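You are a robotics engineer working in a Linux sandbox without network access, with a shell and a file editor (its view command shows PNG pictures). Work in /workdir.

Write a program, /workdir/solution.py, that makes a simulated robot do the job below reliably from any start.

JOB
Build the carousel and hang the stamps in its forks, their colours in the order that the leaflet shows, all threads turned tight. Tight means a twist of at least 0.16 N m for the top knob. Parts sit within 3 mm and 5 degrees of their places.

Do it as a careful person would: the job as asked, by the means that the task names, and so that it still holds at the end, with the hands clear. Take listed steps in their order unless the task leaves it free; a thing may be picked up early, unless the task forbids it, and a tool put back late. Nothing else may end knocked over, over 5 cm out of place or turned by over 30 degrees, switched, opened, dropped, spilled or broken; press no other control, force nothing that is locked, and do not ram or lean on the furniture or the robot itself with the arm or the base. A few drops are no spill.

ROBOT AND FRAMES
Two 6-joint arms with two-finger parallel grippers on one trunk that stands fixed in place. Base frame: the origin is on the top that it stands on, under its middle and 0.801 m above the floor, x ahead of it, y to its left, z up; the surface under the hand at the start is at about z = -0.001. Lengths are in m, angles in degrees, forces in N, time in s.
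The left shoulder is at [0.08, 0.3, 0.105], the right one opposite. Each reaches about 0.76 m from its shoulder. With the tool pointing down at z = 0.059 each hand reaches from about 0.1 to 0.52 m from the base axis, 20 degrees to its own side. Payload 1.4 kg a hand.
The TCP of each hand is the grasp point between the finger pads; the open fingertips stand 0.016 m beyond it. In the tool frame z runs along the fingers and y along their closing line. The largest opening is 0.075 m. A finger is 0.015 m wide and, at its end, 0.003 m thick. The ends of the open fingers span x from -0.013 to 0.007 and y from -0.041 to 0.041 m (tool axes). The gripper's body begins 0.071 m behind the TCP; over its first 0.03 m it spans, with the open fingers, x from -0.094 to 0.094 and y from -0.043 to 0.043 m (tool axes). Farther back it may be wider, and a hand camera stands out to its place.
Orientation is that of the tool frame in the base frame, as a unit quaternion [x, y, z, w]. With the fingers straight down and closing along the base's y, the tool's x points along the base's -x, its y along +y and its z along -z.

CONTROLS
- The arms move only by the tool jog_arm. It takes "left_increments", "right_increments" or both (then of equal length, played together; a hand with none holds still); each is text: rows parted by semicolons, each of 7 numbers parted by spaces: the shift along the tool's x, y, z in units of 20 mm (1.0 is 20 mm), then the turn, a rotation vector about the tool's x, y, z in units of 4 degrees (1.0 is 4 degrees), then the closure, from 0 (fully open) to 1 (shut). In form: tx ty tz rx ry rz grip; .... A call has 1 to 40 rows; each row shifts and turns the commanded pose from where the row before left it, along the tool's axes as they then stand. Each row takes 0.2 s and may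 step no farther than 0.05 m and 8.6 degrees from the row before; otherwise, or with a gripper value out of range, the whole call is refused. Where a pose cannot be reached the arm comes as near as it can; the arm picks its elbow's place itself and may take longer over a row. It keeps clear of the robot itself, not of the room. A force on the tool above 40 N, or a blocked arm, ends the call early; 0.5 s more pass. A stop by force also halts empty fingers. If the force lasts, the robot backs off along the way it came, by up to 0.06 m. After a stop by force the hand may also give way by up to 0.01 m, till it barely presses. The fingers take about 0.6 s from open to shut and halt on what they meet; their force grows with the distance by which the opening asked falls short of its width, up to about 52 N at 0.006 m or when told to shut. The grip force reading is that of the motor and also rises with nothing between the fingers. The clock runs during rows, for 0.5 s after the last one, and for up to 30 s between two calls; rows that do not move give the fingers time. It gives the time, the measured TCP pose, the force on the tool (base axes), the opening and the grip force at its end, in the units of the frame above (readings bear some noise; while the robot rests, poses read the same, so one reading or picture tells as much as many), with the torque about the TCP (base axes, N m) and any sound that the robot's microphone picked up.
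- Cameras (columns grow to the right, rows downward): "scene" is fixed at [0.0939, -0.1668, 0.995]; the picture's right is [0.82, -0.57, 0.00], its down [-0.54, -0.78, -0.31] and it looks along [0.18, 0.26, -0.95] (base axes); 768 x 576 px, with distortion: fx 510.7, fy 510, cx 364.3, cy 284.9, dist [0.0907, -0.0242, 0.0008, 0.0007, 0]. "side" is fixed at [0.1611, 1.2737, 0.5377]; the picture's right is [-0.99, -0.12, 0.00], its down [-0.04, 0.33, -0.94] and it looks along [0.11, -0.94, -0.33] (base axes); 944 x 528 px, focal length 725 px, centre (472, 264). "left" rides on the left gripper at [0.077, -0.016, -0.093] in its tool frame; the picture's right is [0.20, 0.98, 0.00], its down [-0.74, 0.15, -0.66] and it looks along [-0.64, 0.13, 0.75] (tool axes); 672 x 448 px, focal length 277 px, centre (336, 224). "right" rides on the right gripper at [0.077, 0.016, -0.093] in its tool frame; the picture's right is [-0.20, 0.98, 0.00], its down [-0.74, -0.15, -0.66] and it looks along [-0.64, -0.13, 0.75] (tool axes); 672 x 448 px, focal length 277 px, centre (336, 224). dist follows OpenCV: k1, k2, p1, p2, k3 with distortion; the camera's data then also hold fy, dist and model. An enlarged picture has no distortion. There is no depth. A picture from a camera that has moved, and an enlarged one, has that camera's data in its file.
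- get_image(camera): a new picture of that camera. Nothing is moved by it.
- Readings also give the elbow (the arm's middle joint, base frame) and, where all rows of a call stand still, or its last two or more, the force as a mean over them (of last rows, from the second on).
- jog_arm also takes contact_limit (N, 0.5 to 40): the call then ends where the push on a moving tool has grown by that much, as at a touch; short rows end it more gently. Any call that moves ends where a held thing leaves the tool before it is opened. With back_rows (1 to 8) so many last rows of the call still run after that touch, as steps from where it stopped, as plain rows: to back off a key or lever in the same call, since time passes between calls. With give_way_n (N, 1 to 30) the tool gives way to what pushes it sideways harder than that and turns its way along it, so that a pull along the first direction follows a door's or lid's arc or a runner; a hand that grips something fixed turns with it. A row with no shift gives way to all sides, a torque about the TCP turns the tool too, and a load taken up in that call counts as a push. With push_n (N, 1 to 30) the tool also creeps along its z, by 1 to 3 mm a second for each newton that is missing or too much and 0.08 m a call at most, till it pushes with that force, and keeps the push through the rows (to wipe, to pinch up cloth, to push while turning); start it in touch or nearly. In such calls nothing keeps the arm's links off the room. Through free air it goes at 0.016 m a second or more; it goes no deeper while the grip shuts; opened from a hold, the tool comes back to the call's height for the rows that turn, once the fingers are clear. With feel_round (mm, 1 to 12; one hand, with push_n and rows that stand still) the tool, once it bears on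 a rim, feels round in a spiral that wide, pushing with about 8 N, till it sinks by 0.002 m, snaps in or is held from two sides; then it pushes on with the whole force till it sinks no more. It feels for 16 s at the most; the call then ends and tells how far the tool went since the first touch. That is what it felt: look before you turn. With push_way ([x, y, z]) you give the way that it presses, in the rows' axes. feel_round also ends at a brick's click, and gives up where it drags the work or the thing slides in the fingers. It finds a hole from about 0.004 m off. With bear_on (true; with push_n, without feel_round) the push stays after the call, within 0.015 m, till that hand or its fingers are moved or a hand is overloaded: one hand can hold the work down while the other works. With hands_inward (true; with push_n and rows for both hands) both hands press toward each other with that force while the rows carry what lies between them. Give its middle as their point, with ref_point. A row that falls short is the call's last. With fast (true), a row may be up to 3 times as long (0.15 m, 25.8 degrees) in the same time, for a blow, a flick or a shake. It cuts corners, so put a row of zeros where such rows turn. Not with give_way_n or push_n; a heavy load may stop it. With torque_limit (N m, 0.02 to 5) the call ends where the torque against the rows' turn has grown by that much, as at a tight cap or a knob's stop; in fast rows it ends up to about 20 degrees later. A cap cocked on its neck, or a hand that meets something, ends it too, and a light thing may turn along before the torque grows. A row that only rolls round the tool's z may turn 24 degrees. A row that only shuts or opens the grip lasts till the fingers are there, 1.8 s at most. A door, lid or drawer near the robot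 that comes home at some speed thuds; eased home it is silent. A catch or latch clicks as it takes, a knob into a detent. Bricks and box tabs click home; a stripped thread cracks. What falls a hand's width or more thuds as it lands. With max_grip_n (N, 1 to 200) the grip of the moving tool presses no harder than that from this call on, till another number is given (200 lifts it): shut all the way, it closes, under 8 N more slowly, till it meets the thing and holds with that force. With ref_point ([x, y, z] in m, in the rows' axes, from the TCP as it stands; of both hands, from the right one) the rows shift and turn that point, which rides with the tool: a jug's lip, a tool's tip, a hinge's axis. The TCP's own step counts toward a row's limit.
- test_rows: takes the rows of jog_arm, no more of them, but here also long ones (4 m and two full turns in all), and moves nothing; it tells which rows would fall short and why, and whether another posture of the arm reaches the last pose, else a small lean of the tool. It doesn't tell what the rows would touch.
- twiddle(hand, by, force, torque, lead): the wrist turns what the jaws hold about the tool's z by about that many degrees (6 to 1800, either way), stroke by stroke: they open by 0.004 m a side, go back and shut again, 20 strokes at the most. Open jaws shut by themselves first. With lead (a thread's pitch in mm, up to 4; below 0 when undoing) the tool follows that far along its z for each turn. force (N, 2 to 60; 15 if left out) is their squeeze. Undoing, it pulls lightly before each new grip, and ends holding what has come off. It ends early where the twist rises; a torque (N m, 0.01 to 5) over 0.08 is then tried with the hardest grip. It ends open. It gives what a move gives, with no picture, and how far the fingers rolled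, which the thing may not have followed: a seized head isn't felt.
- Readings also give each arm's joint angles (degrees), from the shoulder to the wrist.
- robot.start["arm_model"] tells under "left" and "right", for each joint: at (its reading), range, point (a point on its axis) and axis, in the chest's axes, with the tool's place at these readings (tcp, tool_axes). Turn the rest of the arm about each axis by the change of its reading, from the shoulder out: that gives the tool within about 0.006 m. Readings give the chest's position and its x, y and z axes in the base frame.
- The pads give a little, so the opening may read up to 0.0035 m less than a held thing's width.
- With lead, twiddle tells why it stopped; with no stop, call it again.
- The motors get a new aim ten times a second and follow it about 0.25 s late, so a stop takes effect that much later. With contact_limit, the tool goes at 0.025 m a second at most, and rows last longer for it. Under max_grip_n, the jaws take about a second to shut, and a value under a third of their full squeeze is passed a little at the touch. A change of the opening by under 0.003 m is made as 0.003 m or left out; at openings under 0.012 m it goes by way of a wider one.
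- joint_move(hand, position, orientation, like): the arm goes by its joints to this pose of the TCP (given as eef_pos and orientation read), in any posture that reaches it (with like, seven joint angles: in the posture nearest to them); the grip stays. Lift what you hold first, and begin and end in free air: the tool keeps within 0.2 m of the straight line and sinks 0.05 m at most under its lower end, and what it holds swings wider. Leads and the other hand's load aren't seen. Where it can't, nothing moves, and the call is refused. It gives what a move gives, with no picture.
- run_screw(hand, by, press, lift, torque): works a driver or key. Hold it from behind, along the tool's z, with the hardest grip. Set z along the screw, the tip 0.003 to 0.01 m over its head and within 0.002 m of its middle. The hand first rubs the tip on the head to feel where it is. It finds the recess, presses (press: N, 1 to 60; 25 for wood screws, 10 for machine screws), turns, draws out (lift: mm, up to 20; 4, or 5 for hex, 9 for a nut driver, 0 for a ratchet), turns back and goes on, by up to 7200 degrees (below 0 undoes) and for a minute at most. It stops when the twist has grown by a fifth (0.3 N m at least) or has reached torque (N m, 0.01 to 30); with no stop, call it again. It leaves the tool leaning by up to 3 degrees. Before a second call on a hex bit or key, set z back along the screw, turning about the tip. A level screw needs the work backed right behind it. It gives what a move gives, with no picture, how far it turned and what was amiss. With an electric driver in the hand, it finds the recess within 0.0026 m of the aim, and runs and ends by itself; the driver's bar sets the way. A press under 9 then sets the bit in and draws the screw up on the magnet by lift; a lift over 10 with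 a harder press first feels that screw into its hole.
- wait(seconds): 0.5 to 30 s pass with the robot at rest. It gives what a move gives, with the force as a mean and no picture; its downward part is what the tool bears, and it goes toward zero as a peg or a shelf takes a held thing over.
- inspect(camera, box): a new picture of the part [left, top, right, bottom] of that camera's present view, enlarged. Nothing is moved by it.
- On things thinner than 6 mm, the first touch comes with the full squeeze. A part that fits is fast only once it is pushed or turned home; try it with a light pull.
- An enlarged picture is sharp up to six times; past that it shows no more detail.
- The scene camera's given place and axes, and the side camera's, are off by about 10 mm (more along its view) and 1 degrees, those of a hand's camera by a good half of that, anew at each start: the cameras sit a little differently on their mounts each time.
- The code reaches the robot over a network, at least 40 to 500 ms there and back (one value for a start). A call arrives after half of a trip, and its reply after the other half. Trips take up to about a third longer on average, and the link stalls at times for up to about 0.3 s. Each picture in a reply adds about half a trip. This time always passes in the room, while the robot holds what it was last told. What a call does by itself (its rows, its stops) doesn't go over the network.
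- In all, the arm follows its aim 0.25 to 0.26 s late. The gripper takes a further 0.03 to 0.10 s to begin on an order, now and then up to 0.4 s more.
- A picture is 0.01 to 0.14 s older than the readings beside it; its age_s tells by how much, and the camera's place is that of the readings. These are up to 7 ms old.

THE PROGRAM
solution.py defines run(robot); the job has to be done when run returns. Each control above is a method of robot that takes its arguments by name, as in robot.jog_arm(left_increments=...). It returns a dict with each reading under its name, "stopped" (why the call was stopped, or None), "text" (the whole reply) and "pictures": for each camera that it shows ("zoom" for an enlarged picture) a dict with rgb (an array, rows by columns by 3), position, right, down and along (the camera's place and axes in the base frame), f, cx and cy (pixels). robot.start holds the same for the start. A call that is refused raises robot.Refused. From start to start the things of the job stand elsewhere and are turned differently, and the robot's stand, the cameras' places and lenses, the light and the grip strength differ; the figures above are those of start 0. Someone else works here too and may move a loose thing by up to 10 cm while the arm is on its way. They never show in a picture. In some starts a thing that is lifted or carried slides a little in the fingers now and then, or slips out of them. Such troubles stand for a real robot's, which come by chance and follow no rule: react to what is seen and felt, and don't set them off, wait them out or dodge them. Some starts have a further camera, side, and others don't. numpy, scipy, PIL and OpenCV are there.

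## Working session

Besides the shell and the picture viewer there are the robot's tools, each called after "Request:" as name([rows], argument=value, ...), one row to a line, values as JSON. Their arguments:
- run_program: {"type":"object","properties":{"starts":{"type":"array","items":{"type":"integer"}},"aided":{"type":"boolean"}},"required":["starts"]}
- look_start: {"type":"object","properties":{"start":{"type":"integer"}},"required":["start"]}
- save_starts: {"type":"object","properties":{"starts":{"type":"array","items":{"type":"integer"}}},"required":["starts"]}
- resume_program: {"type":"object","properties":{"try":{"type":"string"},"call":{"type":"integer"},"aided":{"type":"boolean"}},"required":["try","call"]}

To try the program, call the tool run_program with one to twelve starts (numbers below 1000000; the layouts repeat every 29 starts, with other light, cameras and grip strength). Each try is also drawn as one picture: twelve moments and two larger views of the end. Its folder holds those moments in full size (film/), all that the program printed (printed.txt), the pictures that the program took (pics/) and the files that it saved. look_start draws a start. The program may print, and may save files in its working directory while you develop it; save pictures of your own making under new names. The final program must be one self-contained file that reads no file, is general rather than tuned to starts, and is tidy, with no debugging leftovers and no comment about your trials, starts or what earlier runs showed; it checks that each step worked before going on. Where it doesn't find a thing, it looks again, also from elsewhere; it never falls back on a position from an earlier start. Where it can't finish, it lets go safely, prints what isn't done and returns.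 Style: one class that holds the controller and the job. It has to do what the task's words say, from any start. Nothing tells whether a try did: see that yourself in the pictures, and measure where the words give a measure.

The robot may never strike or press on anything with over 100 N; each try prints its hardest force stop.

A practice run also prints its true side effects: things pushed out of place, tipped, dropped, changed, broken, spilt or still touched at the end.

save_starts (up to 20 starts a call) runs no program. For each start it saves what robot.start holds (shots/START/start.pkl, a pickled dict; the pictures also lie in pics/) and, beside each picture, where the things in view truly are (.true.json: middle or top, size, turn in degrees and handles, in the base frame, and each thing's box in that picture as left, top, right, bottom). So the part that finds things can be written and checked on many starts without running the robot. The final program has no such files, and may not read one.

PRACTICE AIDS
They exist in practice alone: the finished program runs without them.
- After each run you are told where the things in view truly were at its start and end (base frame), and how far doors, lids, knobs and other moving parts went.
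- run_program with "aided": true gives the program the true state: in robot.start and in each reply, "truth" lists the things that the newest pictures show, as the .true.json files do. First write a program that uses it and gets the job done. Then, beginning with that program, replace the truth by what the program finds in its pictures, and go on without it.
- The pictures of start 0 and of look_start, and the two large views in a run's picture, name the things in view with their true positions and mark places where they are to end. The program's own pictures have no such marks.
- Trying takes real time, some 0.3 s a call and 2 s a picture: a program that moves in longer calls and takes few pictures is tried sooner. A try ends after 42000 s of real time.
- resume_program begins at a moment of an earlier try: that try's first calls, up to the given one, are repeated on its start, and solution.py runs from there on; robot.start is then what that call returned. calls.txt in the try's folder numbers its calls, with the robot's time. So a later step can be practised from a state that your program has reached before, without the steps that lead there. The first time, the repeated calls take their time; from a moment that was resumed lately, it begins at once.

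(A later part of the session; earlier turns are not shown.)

View /workdir/dev/m1.png

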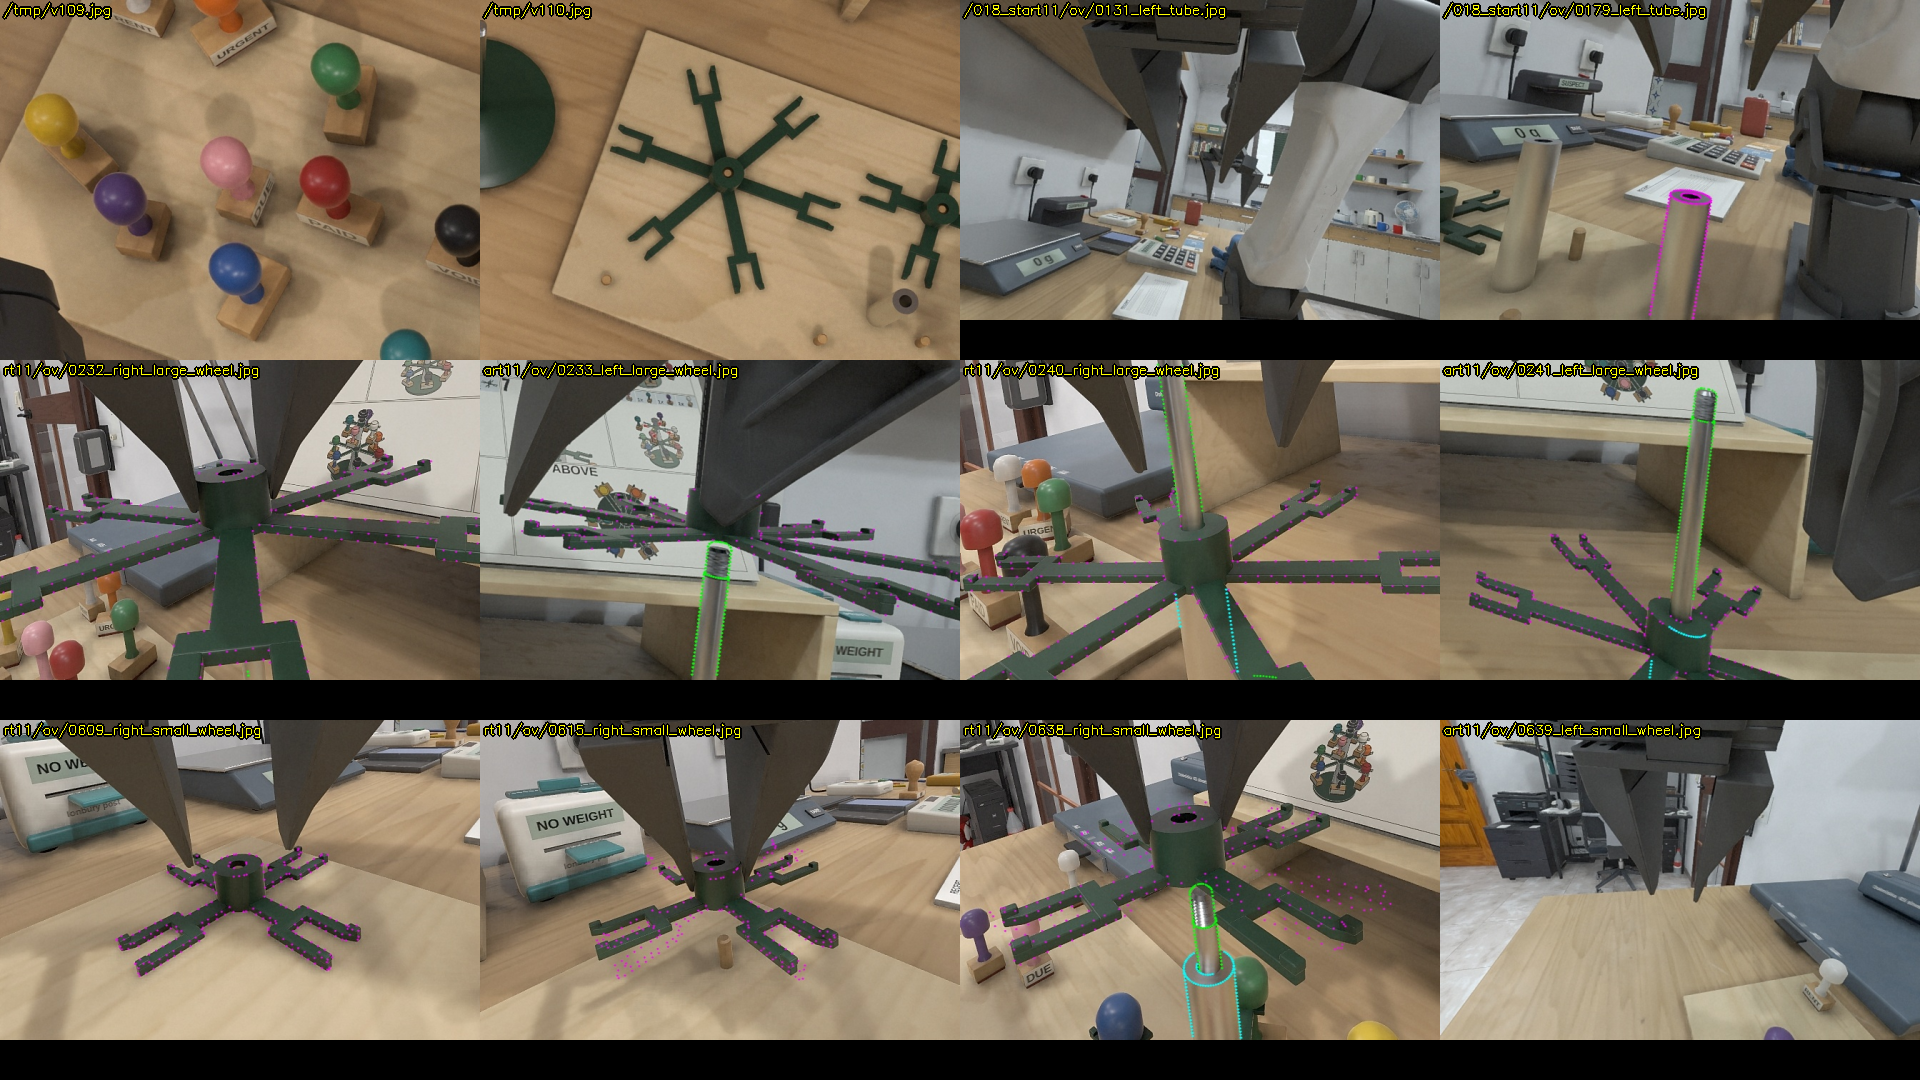

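```bash
cd /workdir && ls && ls src dev && wc -l src/*.py && cat dev/build.sh && cat src/00_head.py
```

```text
__pycache__
dev
pics
runs
shots
solution.py
src
start0
dev:
F
L
S
align.py
build.sh
caltest.py
dims.py
e1.py
e2.py
e3.py
e4.py
e5.py
e6.py
e7.py
e8.py
e9.py
ed.py
fake.py
fiterr.py
harness.py
jl.py
lag.py
lib.py
m1.png
m2.png
m_s.png
m_w.png
mont.py
off.py
rect.py
regress.py
sfm.py
src_017
summ.py
tsurvey.py

src:
00_head.py
10_shapes.py
20_vision.py
22_search.py
25_calib.py
30_motion.py
40_sense.py
50_handle.py
60_job.py
   268 src/00_head.py
   153 src/10_shapes.py
   155 src/20_vision.py
   249 src/22_search.py
   128 src/25_calib.py
   261 src/30_motion.py
   222 src/40_sense.py
   421 src/50_handle.py
   160 src/60_job.py
  2017 total
#!/bin/bash
# usage: build.sh [experiment.py]
cd /workdir
if [ -z "$1" ]; then cat src/*.py > solution.py; else cat src/*.py dev/harness.py "$@" > solution.py; fi
python3 -m py_compile solution.py && wc -l solution.py
"""Build the stamp carousel and hang the stamps in the order that the leaflet shows.

The program calibrates its cameras and arms against each other, finds the parts
with the scene camera, reads the leaflet and then takes the leaflet's steps in
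order. Every grasp and every fit is guided and checked by matching the parts'
outlines in the pictures of the two hand cameras.

Lengths are in metres and angles in degrees; the shapes are drawn in millimetres.
A pose is a 4 x 4 matrix in the base frame.
"""
from collections import Counter
from contextlib import contextmanager, suppress
from functools import lru_cache, partial
from itertools import combinations, product
from types import SimpleNamespace as Record

import cv2
import numpy as np
from numpy.linalg import inv, norm
from scipy.optimize import linear_sum_assignment
from scipy.sparse.csgraph import dijkstra
from scipy.spatial import ConvexHull, cKDTree
from scipy.spatial.distance import cdist
from scipy.spatial.transform import Rotation

MM = 0.001
X, Y, UP = np.eye(3)

# The robot.
SIDE = {"left": 1, "right": -1}
OTHER = {"left": "right", "right": "left"}
JOINT_RANGE = np.array([[-148, 148], [-88, 118], [28, 175], [-88, 88], [2, 178], [-118, 118]])
UPPER_ARM, FOREARM, FOREARM_BEND, WRIST = 0.264, 0.2523, 13.76, 0.0741
TOOL_SIDE, TOOL_LENGTH = 0.044, 0.1663
STIFFNESS = np.array([5, 5, 5, 0.24, 0.24, 0.24])  # N m for each degree
FULL_OPENING, SPREAD, RELEASE = 0.075, 0.016, 0.009
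FINGERTIPS = np.array([0.002, 0, 0.012])
SCENE_DOUBT = [0.012] * 3 + [1] * 3
HAND_DOUBT = [0.006] * 3 + [0.6] * 3 + [1, 1, 1, 3, 3, 3] + [0.004] * 3 + [0.3] * 3
JOINT_PLAY = [0.07, 0.07, 0.07, 0.12, 0.12, 0.2]
VIEW_DOUBT = [0.0015] * 3 + [0.25] * 3
PARKING = (125, 80)
MARGIN, FINGER_LEEWAY = 0.015, 0.004
WAYPOINTS = ((0.2, 0.2, 25), (0.24, 0.3, 48), (0.3, 0.34, 62))

# The kit.
BOARD, PEGS = 0.008, 0.026
BOSS, ROD_TOP = 0.022, 0.207
TUBE, HUB, PLATE = 0.068, 0.018, 0.0026
UNDER_HEAD = 0.0484
PITCH, TIGHT = 0.00125, 0.16
PARTS = [("large wheel", "bottle green"), ("small wheel", "bottle green"), ("tube", "steel"),
         ("tube", "steel"), ("knob", "black")]
STACK = {"tube": TUBE, "large wheel": HUB, "small wheel": HUB, "knob": 0}
STEPS = (["tube", "large wheel"] + ["large stamp"] * 6 + ["tube", "small wheel", "knob"]
         + ["small stamp"] * 4)
FORKS = {"large wheel": 6, "small wheel": 4}
FORK_RADIUS = {"large wheel": 0.072, "small wheel": 0.041}
STAMP_PAINTS = {"red": (165, 56, 48), "orange": (205, 112, 48), "yellow": (208, 172, 56),
                "green": (70, 122, 72), "blue": (60, 90, 142), "black": (48, 45, 43),
                "white": (212, 204, 198), "purple": (100, 72, 124), "teal": (62, 130, 130),
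                "pink": (210, 142, 152)}
PAINTS = {**STAMP_PAINTS, "bottle green": (45, 62, 48), "steel": (140, 138, 138),
          "bore": (40, 33, 26)}
GREYS = ("black", "white", "steel")
WOOD, PAPER = (180, 150, 112), (215, 212, 196)

# For each kind of thing: the turn after which it looks the same, the height and radius of the
# spot by which it is first noticed, and the ways in which it lies when it has fallen over.
KINDS = {
    "foot": Record(period=0, spot=0.012, radius=0.05, sure=0.6, falls=[]),
    "tube": Record(period=0, spot=0.065, radius=0.008, sure=0.55, falls=[(X, 90)]),
    "knob": Record(period=0, spot=0.022, radius=0.015, sure=0.62, falls=[(X, 71), (X, 90), (X, 180)]),
    "large wheel": Record(period=60, spot=0.009, radius=0.045, sure=0.55, falls=[(X, 180)]),
    "small wheel": Record(period=90, spot=0.009, radius=0.045, sure=0.55, falls=[(X, 180)]),
    "large stamp": Record(period=180, spot=0.057, radius=0.012, sure=0.5, falls=[(X, 88), (Y, 100)]),
    "small stamp": Record(period=180, spot=0.057, radius=0.012, sure=0.5, falls=[(X, 88), (Y, 92.5)]),
}

# How each kind is held: the height on it and its width there, the place of that point in the
# tool's frame, and the tool's tilts, the best first.
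STEEP = (14, 0, -14)
GRIPS = {
    "tube": Record(height=0.057, width=0.018, point=(0, 0, 0.004), tilts=(57, 50, 42, 28, *STEEP)),
    "knob": Record(height=0.023, width=0.0296, point=(-0.001, 0, 0.004), tilts=(40, 30, 47, *STEEP)),
    "large wheel": Record(height=0.0145, width=0.024, point=(0.001, 0, 0.007), tilts=(42, 35, 28, *STEEP)),
    "small wheel": Record(height=0.0145, width=0.024, point=(0.001, 0, 0.007), tilts=(35, 42, 28, *STEEP)),
    "large stamp": Record(height=0.0595, width=0.024, point=(0, 0, 0.008), tilts=(28, 38, 48, *STEEP)),
    "small stamp": Record(height=0.0595, width=0.024, point=(0, 0, 0.008), tilts=(38, 28, 48, *STEEP)),
}
LYING_TILTS = (-27, 40, -23, 32, -14, 14, 0)
RAISED, SWEEP = 0.009, 0.105
PATIENCE = 16

# The pictures.
FAINT_EDGE, EDGE_DOUBT = 0.025, 0.00015
DIRECTIONS = 12
SEEN = 0.42
MATCH_DOUBT = [0.0001] * 3 + [0.1] * 3
PLAY_ON_ROD = [0.0002] * 3 + [1, 1, 100]
RESTING = [0.006] * 3 + [0.7, 0.7, 6]


# ---------------------------------------------------------------------- poses

def unit(v):
    v = np.asarray(v, float)
    return v / np.maximum(norm(v, axis=-1, keepdims=True), 1e-12)


def wrap(angle, period=360):
    return (angle + period / 2) % period - period / 2


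def bearing(v):
    return np.degrees(np.arctan2(v[1], v[0]))


def heading(angle):
    return np.array([np.cos(np.radians(angle)), np.sin(np.radians(angle)), 0])


def shift(v):
    pose = np.eye(4)
    pose[:3, 3] = v
    return pose


def turn(axis, angle, about=(0, 0, 0)):
    """A turn about an axis through a point."""
    pose = np.eye(4)
    pose[:3, :3] = cv2.Rodrigues(unit(axis) * np.radians(angle))[0]
    pose[:3, 3] = about - pose[:3, :3] @ about
    return pose


def apply(pose, points):
    return np.asarray(points) @ pose[:3, :3].T + pose[:3, 3]


def nudge(pose, step):
    """The pose shifted by step[:3] and turned on the spot by the rotation vector step[3:]."""
    return shift(step[:3]) @ turn(step[3:], norm(step[3:]), pose[:3, 3]) @ pose


def offset(pose, goal):
    """The step by which nudge takes the pose to the goal."""
    spin = Rotation.from_matrix(goal[:3, :3] @ pose[:3, :3].T).as_rotvec(degrees=True)
    return np.r_[goal[:3, 3] - pose[:3, 3], spin]


def leverage(arm):
    """The matrix that turns a small step of a body into that of a point so far from it."""
    matrix = np.eye(6)
    matrix[:3, 3:] = np.radians(np.cross(np.eye(3), arm)).T
    return matrix


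def lean(pose):
    return np.degrees(np.arccos(np.clip(pose[2, 2], -1, 1)))


def is_lying(pose):
    return 40 < lean(pose) < 140


def upright(pose):
    """The pose turned by the shortest way till its z points up."""
    return turn(np.cross(pose[:3, 2], UP), lean(pose), pose[:3, 3]) @ pose


def tool_pose(point, facing, tilt, roll=0):
    """The tool at a point, facing a bearing, its fingers raised by tilt from straight down."""
    return shift(point) @ turn(UP, facing) @ turn(Y, 180 - tilt) @ turn(UP, roll)


def withdrawn(tool, back, up):
    """The tool, or each of an array of tools, moved level against the way it faces, and up."""
    moved = tool.copy()
    moved[..., :3, 3] += back * unit(np.cross(UP, tool[..., :3, 1])) + up * UP
    return moved


def obliqueness(tools, entries):
    """The cost of tools that do not face the way in from a level entry, and so see it badly."""
    ways = unit(entries * (1, 1, 0))
    aslant = norm(ways, axis=-1) - (unit(np.cross(UP, tools[..., :3, 1])) * ways).sum(-1)
    return np.where(aslant < 1.2, 4 * aslant + 10 * aslant ** 2, np.inf)


def table_goal(pose):
    return Record(pose=pose, cost=0, spin=0, entry=0.04 * UP, exit=(0.01, 0.04))


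def picking_path(tool):
    """The tool's poses for a grasp: hovering over all that stands, before the thing and at it."""
    before = tool @ shift(-0.024 * UP)
    return [shift(np.clip(0.14 - before[2, 3], 0.01, 0.06) * UP) @ before, before, tool]


# ----------------------------------------------------------------- kinematics

def arm_base(hand):
    return np.array([0.06, 0.3 * SIDE[hand], 0.105])


def arm_frames(hand, joints):
    """The frame at each joint, with the tool's pose last, and the joints' axes."""
    side, pose, frames, axes = SIDE[hand], shift(arm_base(hand)), [], []
    links = [(-side * UP, 0.02 * X), (Y, UPPER_ARM * UP),
             (Y, apply(turn(Y, -FOREARM_BEND), FOREARM * UP)), (Y, WRIST * UP),
             (-side * X, 0 * X), (-side * UP, TOOL_SIDE * X + TOOL_LENGTH * UP)]
    for (axis, link), angle in zip(links, joints - np.array([0, 0, 0, 0, 90, 0])):
        pose = pose @ turn(axis, angle)
        frames.append(pose)
        axes.append(pose[:3, :3] @ axis)
        pose = pose @ shift(link)
    return np.array(frames + [pose]), np.array(axes)


def arm_joints(hand, pose):
    """The six joint angles that bring the tool to a pose, or to each of an array of poses."""
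    side = SIDE[hand]
    wrist = (shift(-arm_base(hand)) @ pose @ (-TOOL_SIDE, 0, -TOOL_LENGTH, 1)).T
    swing = np.arctan2(wrist[1], wrist[0])
    x, y, up = np.swapaxes(pose.T[:3, :3], 0, 1)
    out, left = x * np.cos(swing) + y * np.sin(swing), y * np.cos(swing) - x * np.sin(swing)
    pitch, yaw = np.arctan2(out[2], -up[2]), np.arcsin(np.clip(left[2], -1, 1))
    reach = np.hypot(wrist[0], wrist[1]) - 0.02 - WRIST * np.sin(pitch)
    height = wrist[2] + WRIST * np.cos(pitch)
    fold = (reach ** 2 + height ** 2 - UPPER_ARM ** 2 - FOREARM ** 2) / (2 * UPPER_ARM * FOREARM)
    bend = np.arccos(np.clip(fold, -1, 1))
    shoulder = np.arctan2(reach, height) - np.arctan2(FOREARM * np.sin(bend),
                                                      UPPER_ARM + FOREARM * np.cos(bend))
    elbow = bend + np.radians(FOREARM_BEND)
    back = -out * np.cos(pitch) - up * np.sin(pitch)
    return wrap(np.degrees([-side * swing, shoulder, elbow, np.pi - pitch - shoulder - elbow,
                            np.pi / 2 + side * yaw, side * np.arctan2(back[1], back[0])])).T


def joint_margin(joints):
    return np.minimum(joints - JOINT_RANGE[:, 0], JOINT_RANGE[:, 1] - joints).min(-1)


def strain(joints, leeway=0):
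    """How awkward a posture is; without bound where it is out of the joints' range."""
    margin = joint_margin(joints) + leeway
    terms = [np.maximum(joints[..., 1] - 15, 0) / 25, (joints[..., 4] - 90) / 60, joints[..., 5] / 100,
             np.maximum(14 - margin, 0) / 6]
    return np.where(margin > 5, np.square(terms).sum(0), np.inf)


def posture(hand, outward, reach, height, tilt):
    """The joints with the arm swung outward by an angle and the tool so far out, up and tilted."""
    way = outward * SIDE[hand]
    place = arm_base(hand) * (1, 1, 0) + reach * heading(way) + height * UP
    return arm_joints(hand, tool_pose(place, way, tilt))


def pressing(hand, joints, force):
    """The aim at which the soft joints stay in a posture and press straight down with a force."""
    frames, axes = arm_frames(hand, joints)
    return joints - force * np.cross(axes, frames[-1, :3, 3] - frames[:6, :3, 3])[:, 2] / STIFFNESS


def travel(start, end):
    """About how far the hand moves from one posture to another."""
    return norm(np.radians(end - start) * (0.35, 0.4, 0.35, 0.25, 0.17, 0.12))
```

```bash
cd /workdir && cat src/10_shapes.py src/20_vision.py
```

```text
# --------------------------------------------------------------------- shapes

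def lathe(*profile, sides=32):
    """The corners of a round solid, from pairs of radius and height."""
    ring = np.array([heading(angle) for angle in np.arange(sides) * 360 / sides])
    return np.vstack([radius * ring + height * UP for radius, height in profile])


def prism(corners, low, high):
    return np.array([(x, y, z) for x, y in corners for z in (low, high)], float)


def block(xs, ys, zs):
    return np.array(list(product(xs, ys, zs)), float)


def wheel_solids(name):
    yield lathe((12, 0), (12, 18)), True
    yield lathe((4.3, 17), (4.3, 18.15)), False
    r = FORK_RADIUS[name] / MM
    fork = [block((9, r - 11), (-5, 5), (0.3, 2.6)), block((r - 12, r - 5.7), (-11, 11), (0.3, 2.6))]
    tine = prism([(r - 7, 5.5), (r + 12, 5.5), (r + 16, 9.5), (r + 16, 11), (r - 7, 11)], 0.3, 2.6)
    lip = block((r + 12, r + 16), (8, 11), (2, 4.6))
    fork += [part * (1, side, 1) for part in (tine, lip) for side in (1, -1)]
    for index, corners in product(range(FORKS[name]), fork):
        yield apply(turn(UP, index * 360 / FORKS[name]), corners), True


def solids_of(kind):
    """The convex solids of a kind of body, and whether each has its colour.

    The kinds 1 and -1 are the two fingers. The sheen is all that shows of a lying tube, whose
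    flanks mirror the work top.
    """
    if kind in FORKS:
        return list(wheel_solids(kind))
    if kind == "foot":
        return [(lathe((60, 0), (60, 6), (20, 15), sides=64), True),
                (lathe((20, 14.5), (12, 22)), True),
                (lathe((4, 20), (4, 194.3)), False),
                (lathe((3.75, 194), (3.75, 205.6), (2.5, 207)), False)]
    if kind in ("tube", "sheen"):
        radius = 9 if kind == "tube" else 6.4
        return [(lathe((radius, 0), (radius, 68)), True), (lathe((4.3, -0.15), (4.3, 68.15)), False)]
    if kind == "knob":
        return [(lathe((9, 0), (9, 15)), True),
                (lathe((9.3, 14.3), (14.8, 17), (14.8, 28), (9, 33)), True)]
    if kind in (1, -1):
        return finger_solids(kind, 0)
    if kind == "open jaws":
        return finger_solids(1, 37.5) + finger_solids(-1, 37.5)
    if kind == "palm":
        return [(block((-92, 5), (-43, 43), (-92, -61)), False),
                (lathe((29, -200), (29, -90), sides=12) - 44 * X, False)]
    half = {"large stamp": 19.9, "small stamp": 13.9}[kind]
    return [(block((1 - half, half - 1), (-9, 9), (0, 4)), False),
            (block((-half, half), (-9.9, 9.9), (3, 17)), False),
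            (lathe((6.5, 17.15), (4.5, 21.7), sides=20), True),
            (lathe((4.5, 20), (4.5, 49), sides=20), True),
            (lathe((11.2, 48.4), (11.9, 52.7), (11.9, 62), (8.5, 66.8), (4.5, 68), sides=24), True)]


def finger_solids(side, gap):
    """One finger in the tool's frame, its pad so far from the middle."""
    tip = [(-4, 0, 13.7), (6.9, 0, 13.7), (-4, 2.2, 13.7), (6.9, 2.2, 13.7)]
    knuckle = [(-32.6, 0.7, -14.3), (6.7, 0.7, -14.3), (-32.6, 7, -14.3), (6.7, 7.5, -14.3)]
    middle = [(-46, 1, -26), (6.6, 1, -26), (-46, 11, -26), (6.6, 12, -26)]
    root = [(-93, 1.5, -42), (-93, 12, -42), (-93, 1.5, -62), (-93, 24, -62),
            (6.4, 1.8, -62), (6.4, 24, -54), (6.4, 24, -62)]
    return [((corners + gap * Y) * (1, side, 1), False)
            for corners in (tip + knuckle, knuckle + middle, middle + root)]


def hull_edges(hull):
    """Short pieces of a solid's edges: middle, run and the normals of the two faces."""
    pieces = []
    for face, corner in product(range(len(hull.simplices)), range(3)):
        other = hull.neighbors[face, corner]
        normals = hull.equations[[face, other], :3]
        if other > face and normals[0] @ normals[1] < 0.99999:
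            start, end = hull.points[np.delete(hull.simplices[face], corner)]
            count = int(np.ceil(norm(end - start) / (1.5 * MM)))
            run = (end - start) / count
            pieces += [(start + run * (k + 0.5), run, *normals) for k in range(count)]
    return np.array(pieces)


def hull_skin(hull):
    """Points spread over a solid's faces, with their normals."""
    faces = hull.points[hull.simplices]
    areas = norm(np.cross(faces[:, 1] - faces[:, 0], faces[:, 2] - faces[:, 0]), axis=1) / 2
    chosen = spread_over(areas, int(areas.sum() / (2 * MM) ** 2) + 1)
    mix = np.random.default_rng(0).dirichlet((1, 1, 1), len(chosen))
    return np.stack([(faces[chosen] * mix[:, :, None]).sum(1), hull.equations[chosen, :3]], 1)


def spread_over(weights, count):
    """So many indices, each as often as its weight asks."""
    total = np.cumsum(weights)
    return np.searchsorted(total, (np.arange(count) + 0.5) * total[-1] / count)


def thinned(points, spacing):
    return points[np.unique(np.round(points / spacing), axis=0, return_index=True)[1]]


@lru_cache(maxsize=None)
def shape_of(kind):
    """The solids, edges, painted skin and point cloud of a kind of body."""
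    drawn = solids_of(kind)
    hulls = [ConvexHull(corners * MM) for corners, _ in drawn]
    solids = [Record(planes=np.unique(hull.equations.round(6), axis=0), middle=hull.points.mean(0),
                     size=norm(hull.points - hull.points.mean(0), axis=1).max()) for hull in hulls]

    def exposed(samples, own):
        for solid in solids:
            if solid is not own:
                depth = (samples[:, 0] @ solid.planes[:, :3].T + solid.planes[:, 3]).max(1)
                samples = samples[depth > 0.1 * MM]
        return samples

    edges = np.vstack([exposed(hull_edges(hull), own) for hull, own in zip(hulls, solids)])
    skins = [exposed(hull_skin(hull), own) for hull, own in zip(hulls, solids)]
    skin = np.vstack(skins)
    painted = np.repeat([coloured for _, coloured in drawn], [len(part) for part in skins])
    cloud = thinned(np.vstack([edges[:, 0], skin[:, 0]]), 3 * MM)
    middle = (cloud.min(0) + cloud.max(0)) / 2
    return Record(solids=solids, edges=edges, skin=skin[painted], cloud=cloud, middle=middle,
                  size=norm(cloud - middle, axis=1).max(),
                  sharp=(edges[:, 2] * edges[:, 3]).sum(1) < 0.5)


def gripper_bodies(tool, opening):
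    """The palm and the fingers, as pairs of kind and pose."""
    return [("palm", tool)] + [(side, tool @ shift(side * opening / 2 * Y)) for side in (1, -1)]


def hidden(points, eye, kind, pose, margin):
    """Which of the points a body, grown by the margin, hides from the eye."""
    points, eye = apply(inv(pose), points), apply(inv(pose), eye)
    rays, covered = unit(points - eye), np.zeros(len(points), bool)
    for solid in shape_of(kind).solids:
        way = solid.middle - eye
        near = ~covered & (way @ way - (rays @ way) ** 2 < (solid.size + abs(margin)) ** 2)
        if near.any():
            here = points[near] @ solid.planes[:, :3].T + solid.planes[:, 3] - margin
            there = solid.planes[:, :3] @ eye + solid.planes[:, 3] - margin
            crossing = here / (here - there + 1e-15)
            covered[near] = (np.where(here > there, crossing, 0).max(1)
                             < np.where(here < there, crossing, 1).min(1))
    return covered


# ------------------------------------------------------------------- pictures

def picture_pose(picture):
    pose = shift(picture["position"])
    axes = np.column_stack([picture["right"], picture["down"], picture["along"]])
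    pose[:3, :3] = Rotation.from_matrix(axes).as_matrix()
    return pose


def view_of(picture, pose):
    """A picture together with the camera's pose that is believed to be true."""
    return Record(rgb=picture["rgb"], f=picture["f"], pose=pose, eye=pose[:3, 3],
                  centre=np.array([picture["cx"], picture["cy"]]),
                  size=np.array(picture["rgb"].shape[1::-1]))


def project(view, points):
    local = (points - view.eye) @ view.pose[:3, :3]
    return view.centre + view.f * local[..., :2] / np.maximum(local[..., 2:], 1e-4)


def rays_of(view, pixels):
    flat = (np.asarray(pixels) - view.centre) / view.f
    return unit(np.concatenate([flat, np.ones_like(flat[..., :1])], -1)) @ view.pose[:3, :3].T


def on_level(view, pixels, height):
    """Where the pixels' rays meet a level plane."""
    rays = rays_of(view, pixels)
    return view.eye + rays * (height - view.eye[2]) / np.minimum(rays[..., 2:], -1e-3)


def in_frame(view, pixels, border=3):
    return ((pixels > border) & (pixels < view.size - border)).all(-1)


def sample(image, pixels):
    """The image's values at a grid of pixel places."""
    return cv2.remap(image, (pixels - 0.5).astype(np.float32), None, cv2.INTER_LINEAR)


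def edge_contrast(tensor, angle):
    """The contrast of edges whose normal lies within some 20 degrees of the angle (radians)."""
    along = tensor[0] * np.float32(np.cos(2 * angle)) + tensor[1] * np.float32(np.sin(2 * angle))
    return np.sqrt(np.maximum(along - 0.7 * tensor[2], 0) / 0.3)


def edge_weight(contrast):
    return contrast ** 2 / (contrast ** 2 + FAINT_EDGE ** 2)


def find_edges(view, distance):
    """Add to the view its colour gradients, and coarse maps of the edges of each direction."""
    logs = cv2.GaussianBlur(np.log(view.rgb.astype(np.float32) + 25), (0, 0), 0.9)
    gx, gy = (cv2.Scharr(logs, -1, *order, scale=1 / 32) for order in ((1, 0), (0, 1)))
    tensor = [term @ np.ones(3, np.float32)
              for term in (gx * gx - gy * gy, 2 * gx * gy, gx * gx + gy * gy)]
    cell = int(np.clip(round(0.6 * MM * view.f / distance), 2, 6))
    kernel = np.ones((2 * cell - 1,) * 2, np.uint8)
    maps = [cv2.dilate(edge_contrast(tensor, angle), kernel)[::cell, ::cell]
            for angle in np.arange(DIRECTIONS) * np.pi / DIRECTIONS]
    view.coarse = np.array([np.pad(cv2.GaussianBlur(edge_weight(part), (0, 0), 1), 1)
                            for part in maps])
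    view.tensor, view.cell = np.dstack(tensor), cell
    return view


def outline(view, kind, pose, screens=(), count=240, above=-1):
    """Evenly spaced points of a body's visible edges, with their pixels and normals there."""
    if kind == "tube" and is_lying(pose):
        kind = "sheen"
    shape, eye = shape_of(kind), apply(inv(pose), view.eye)
    sight = eye - shape.edges[:, 0]
    facing = np.einsum("nij,nj->ni", shape.edges[:, 2:], sight) > 0
    drawn = (facing[:, 0] != facing[:, 1]) | (facing[:, 0] & shape.sharp)
    edges = shape.edges[drawn & (shape.edges[:, 0, 2] > above)]
    points = apply(pose, edges[:, 0])
    pixels = project(view, points)
    runs = project(view, apply(pose, edges[:, 0] + edges[:, 1])) - pixels
    seen = np.flatnonzero(in_frame(view, pixels))
    if len(seen):
        seen = seen[spread_over(norm(runs[seen], axis=1), count)]
    for body, margin in [((kind, pose), -0.12 * MM)] + [(body, 0.8 * MM) for body in screens]:
        seen = seen[~hidden(points[seen], view.eye, *body, margin)]
    return points[seen], pixels[seen], unit(runs[seen, ::-1] * (1, -1))


def best_shift(view, pixels, normals, reach):
    """The shift, of reach pixels at most, that lays an outline best on the edges, and its score."""
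    steps = np.arange(-int(reach / view.cell), int(reach / view.cell) + 1)
    way = np.round(np.arctan2(normals[:, 1], normals[:, 0]) * DIRECTIONS / np.pi).astype(int)
    cells = np.round((pixels - 0.5) / view.cell).astype(int) + 1
    rows = np.clip(cells[:, 1, None] + steps, 0, view.coarse.shape[1] - 1)
    columns = np.clip(cells[:, 0, None] + steps, 0, view.coarse.shape[2] - 1)
    scores = view.coarse[way[:, None, None] % DIRECTIONS, rows[:, :, None], columns[:, None]].mean(0)
    scores *= 1 - 0.1 * (steps[:, None] ** 2 + steps ** 2) / (steps[-1] + 1) ** 2
    row, column = np.unravel_index(scores.argmax(), scores.shape)
    return view.cell * steps[[column, row]], scores.max()


def nearest_edges(view, pixels, normals, tolerance):
    """How far along each normal the likeliest edge lies, and how clear it is."""
    steps = np.arange(-int(2.5 * tolerance) - 2, int(2.5 * tolerance) + 3)
    tensor = sample(view.tensor, pixels[:, None] + normals[:, None] * steps[:, None])
    contrast = edge_contrast(np.moveaxis(tensor, 2, 0), np.arctan2(normals[:, 1:], normals[:, :1]))
    before, here, after = contrast[:, :-2], contrast[:, 1:-1], contrast[:, 2:]
    peaks = here * ((here > before) & (here >= after))
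    merit = edge_weight(peaks) * peaks ** 0.3 * np.exp(-0.5 * (steps[1:-1] / tolerance) ** 2)
    best = np.arange(len(pixels)), merit.argmax(1)
    fraction = (after - before)[best] / (2 * (2 * here - before - after)[best] + 1e-9)
    return steps[1:-1][best[1]] + np.clip(fraction, -0.5, 0.5), edge_weight(peaks[best])


def rough_match(view, kind, pose, screens, reach, above=-1):
    """The pose shifted across the line of sight onto the picture's edges, after its score."""
    points, pixels, normals = outline(view, kind, pose, screens, 130, above)
    if len(points) < 12:
        return 0, pose
    metres = (points.mean(0) - view.eye) @ view.pose[:3, 2] / view.f
    moved, score = best_shift(view, pixels, normals, reach / metres)
    return score, shift(view.pose[:3, :2] @ moved * metres) @ pose


def fine_match(view, kind, pose, screens, doubt, pivot, above=-1):
    """Fit a body's pose to the edges.

    The pose may change by about the six values of doubt, turning about the body's point pivot.
    The result holds the pose, the share of the outline that was found, and the weight (inverse
    covariance) of what the picture tells about the pose at the pivot.
    """
    first = frame = pose @ shift(pivot)
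    prior = np.diag(1 / np.square(doubt))
    for width in (1.5, 1.2, 0.8, 0.6, 0.4, 0.3, 0.3):
        points, pixels, normals = outline(view, kind, pose, screens, 300, above)
        if len(points) < 25:
            return Record(pose=pose, score=0, weight=np.zeros((6, 6)))
        local = (points - view.eye) @ view.pose[:3, :3]
        scale = view.f / local[:, 2].mean()
        tolerance = max(width * MM * scale, 3 * width)
        gaps, clear = nearest_edges(view, pixels, normals, tolerance)
        pull = np.c_[normals, -(normals * local[:, :2]).sum(1) / local[:, 2]]
        pull = (pull * view.f / local[:, 2:]) @ view.pose[:3, :3].T
        slopes = np.c_[pull, np.radians(np.cross(points - frame[:3, 3], pull))]
        trust = clear / (1 + (gaps / tolerance) ** 2) ** 2
        weight = slopes.T @ (slopes * trust[:, None]) * 60 / len(points) / tolerance ** 2
        wish = slopes.T @ (trust * gaps) * 60 / len(points) / tolerance ** 2
        frame = nudge(frame, np.linalg.solve(weight + prior, wish + prior @ offset(frame, first)))
        pose = frame @ shift(-pivot)
    score = np.mean(clear * np.exp(-0.5 * (gaps / tolerance) ** 2))
    girth = np.sqrt(np.mean(((pixels - pixels.mean(0)) * normals).sum(1) ** 2)) / scale
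    deeper = np.r_[(points.mean(0) - view.eye) * EDGE_DOUBT / max(girth, MM), 0, 0, 0]
    weight = weight - np.outer(weight @ deeper, weight @ deeper) / (1 + deeper @ weight @ deeper)
    return Record(pose=pose, score=score, weight=weight)
```

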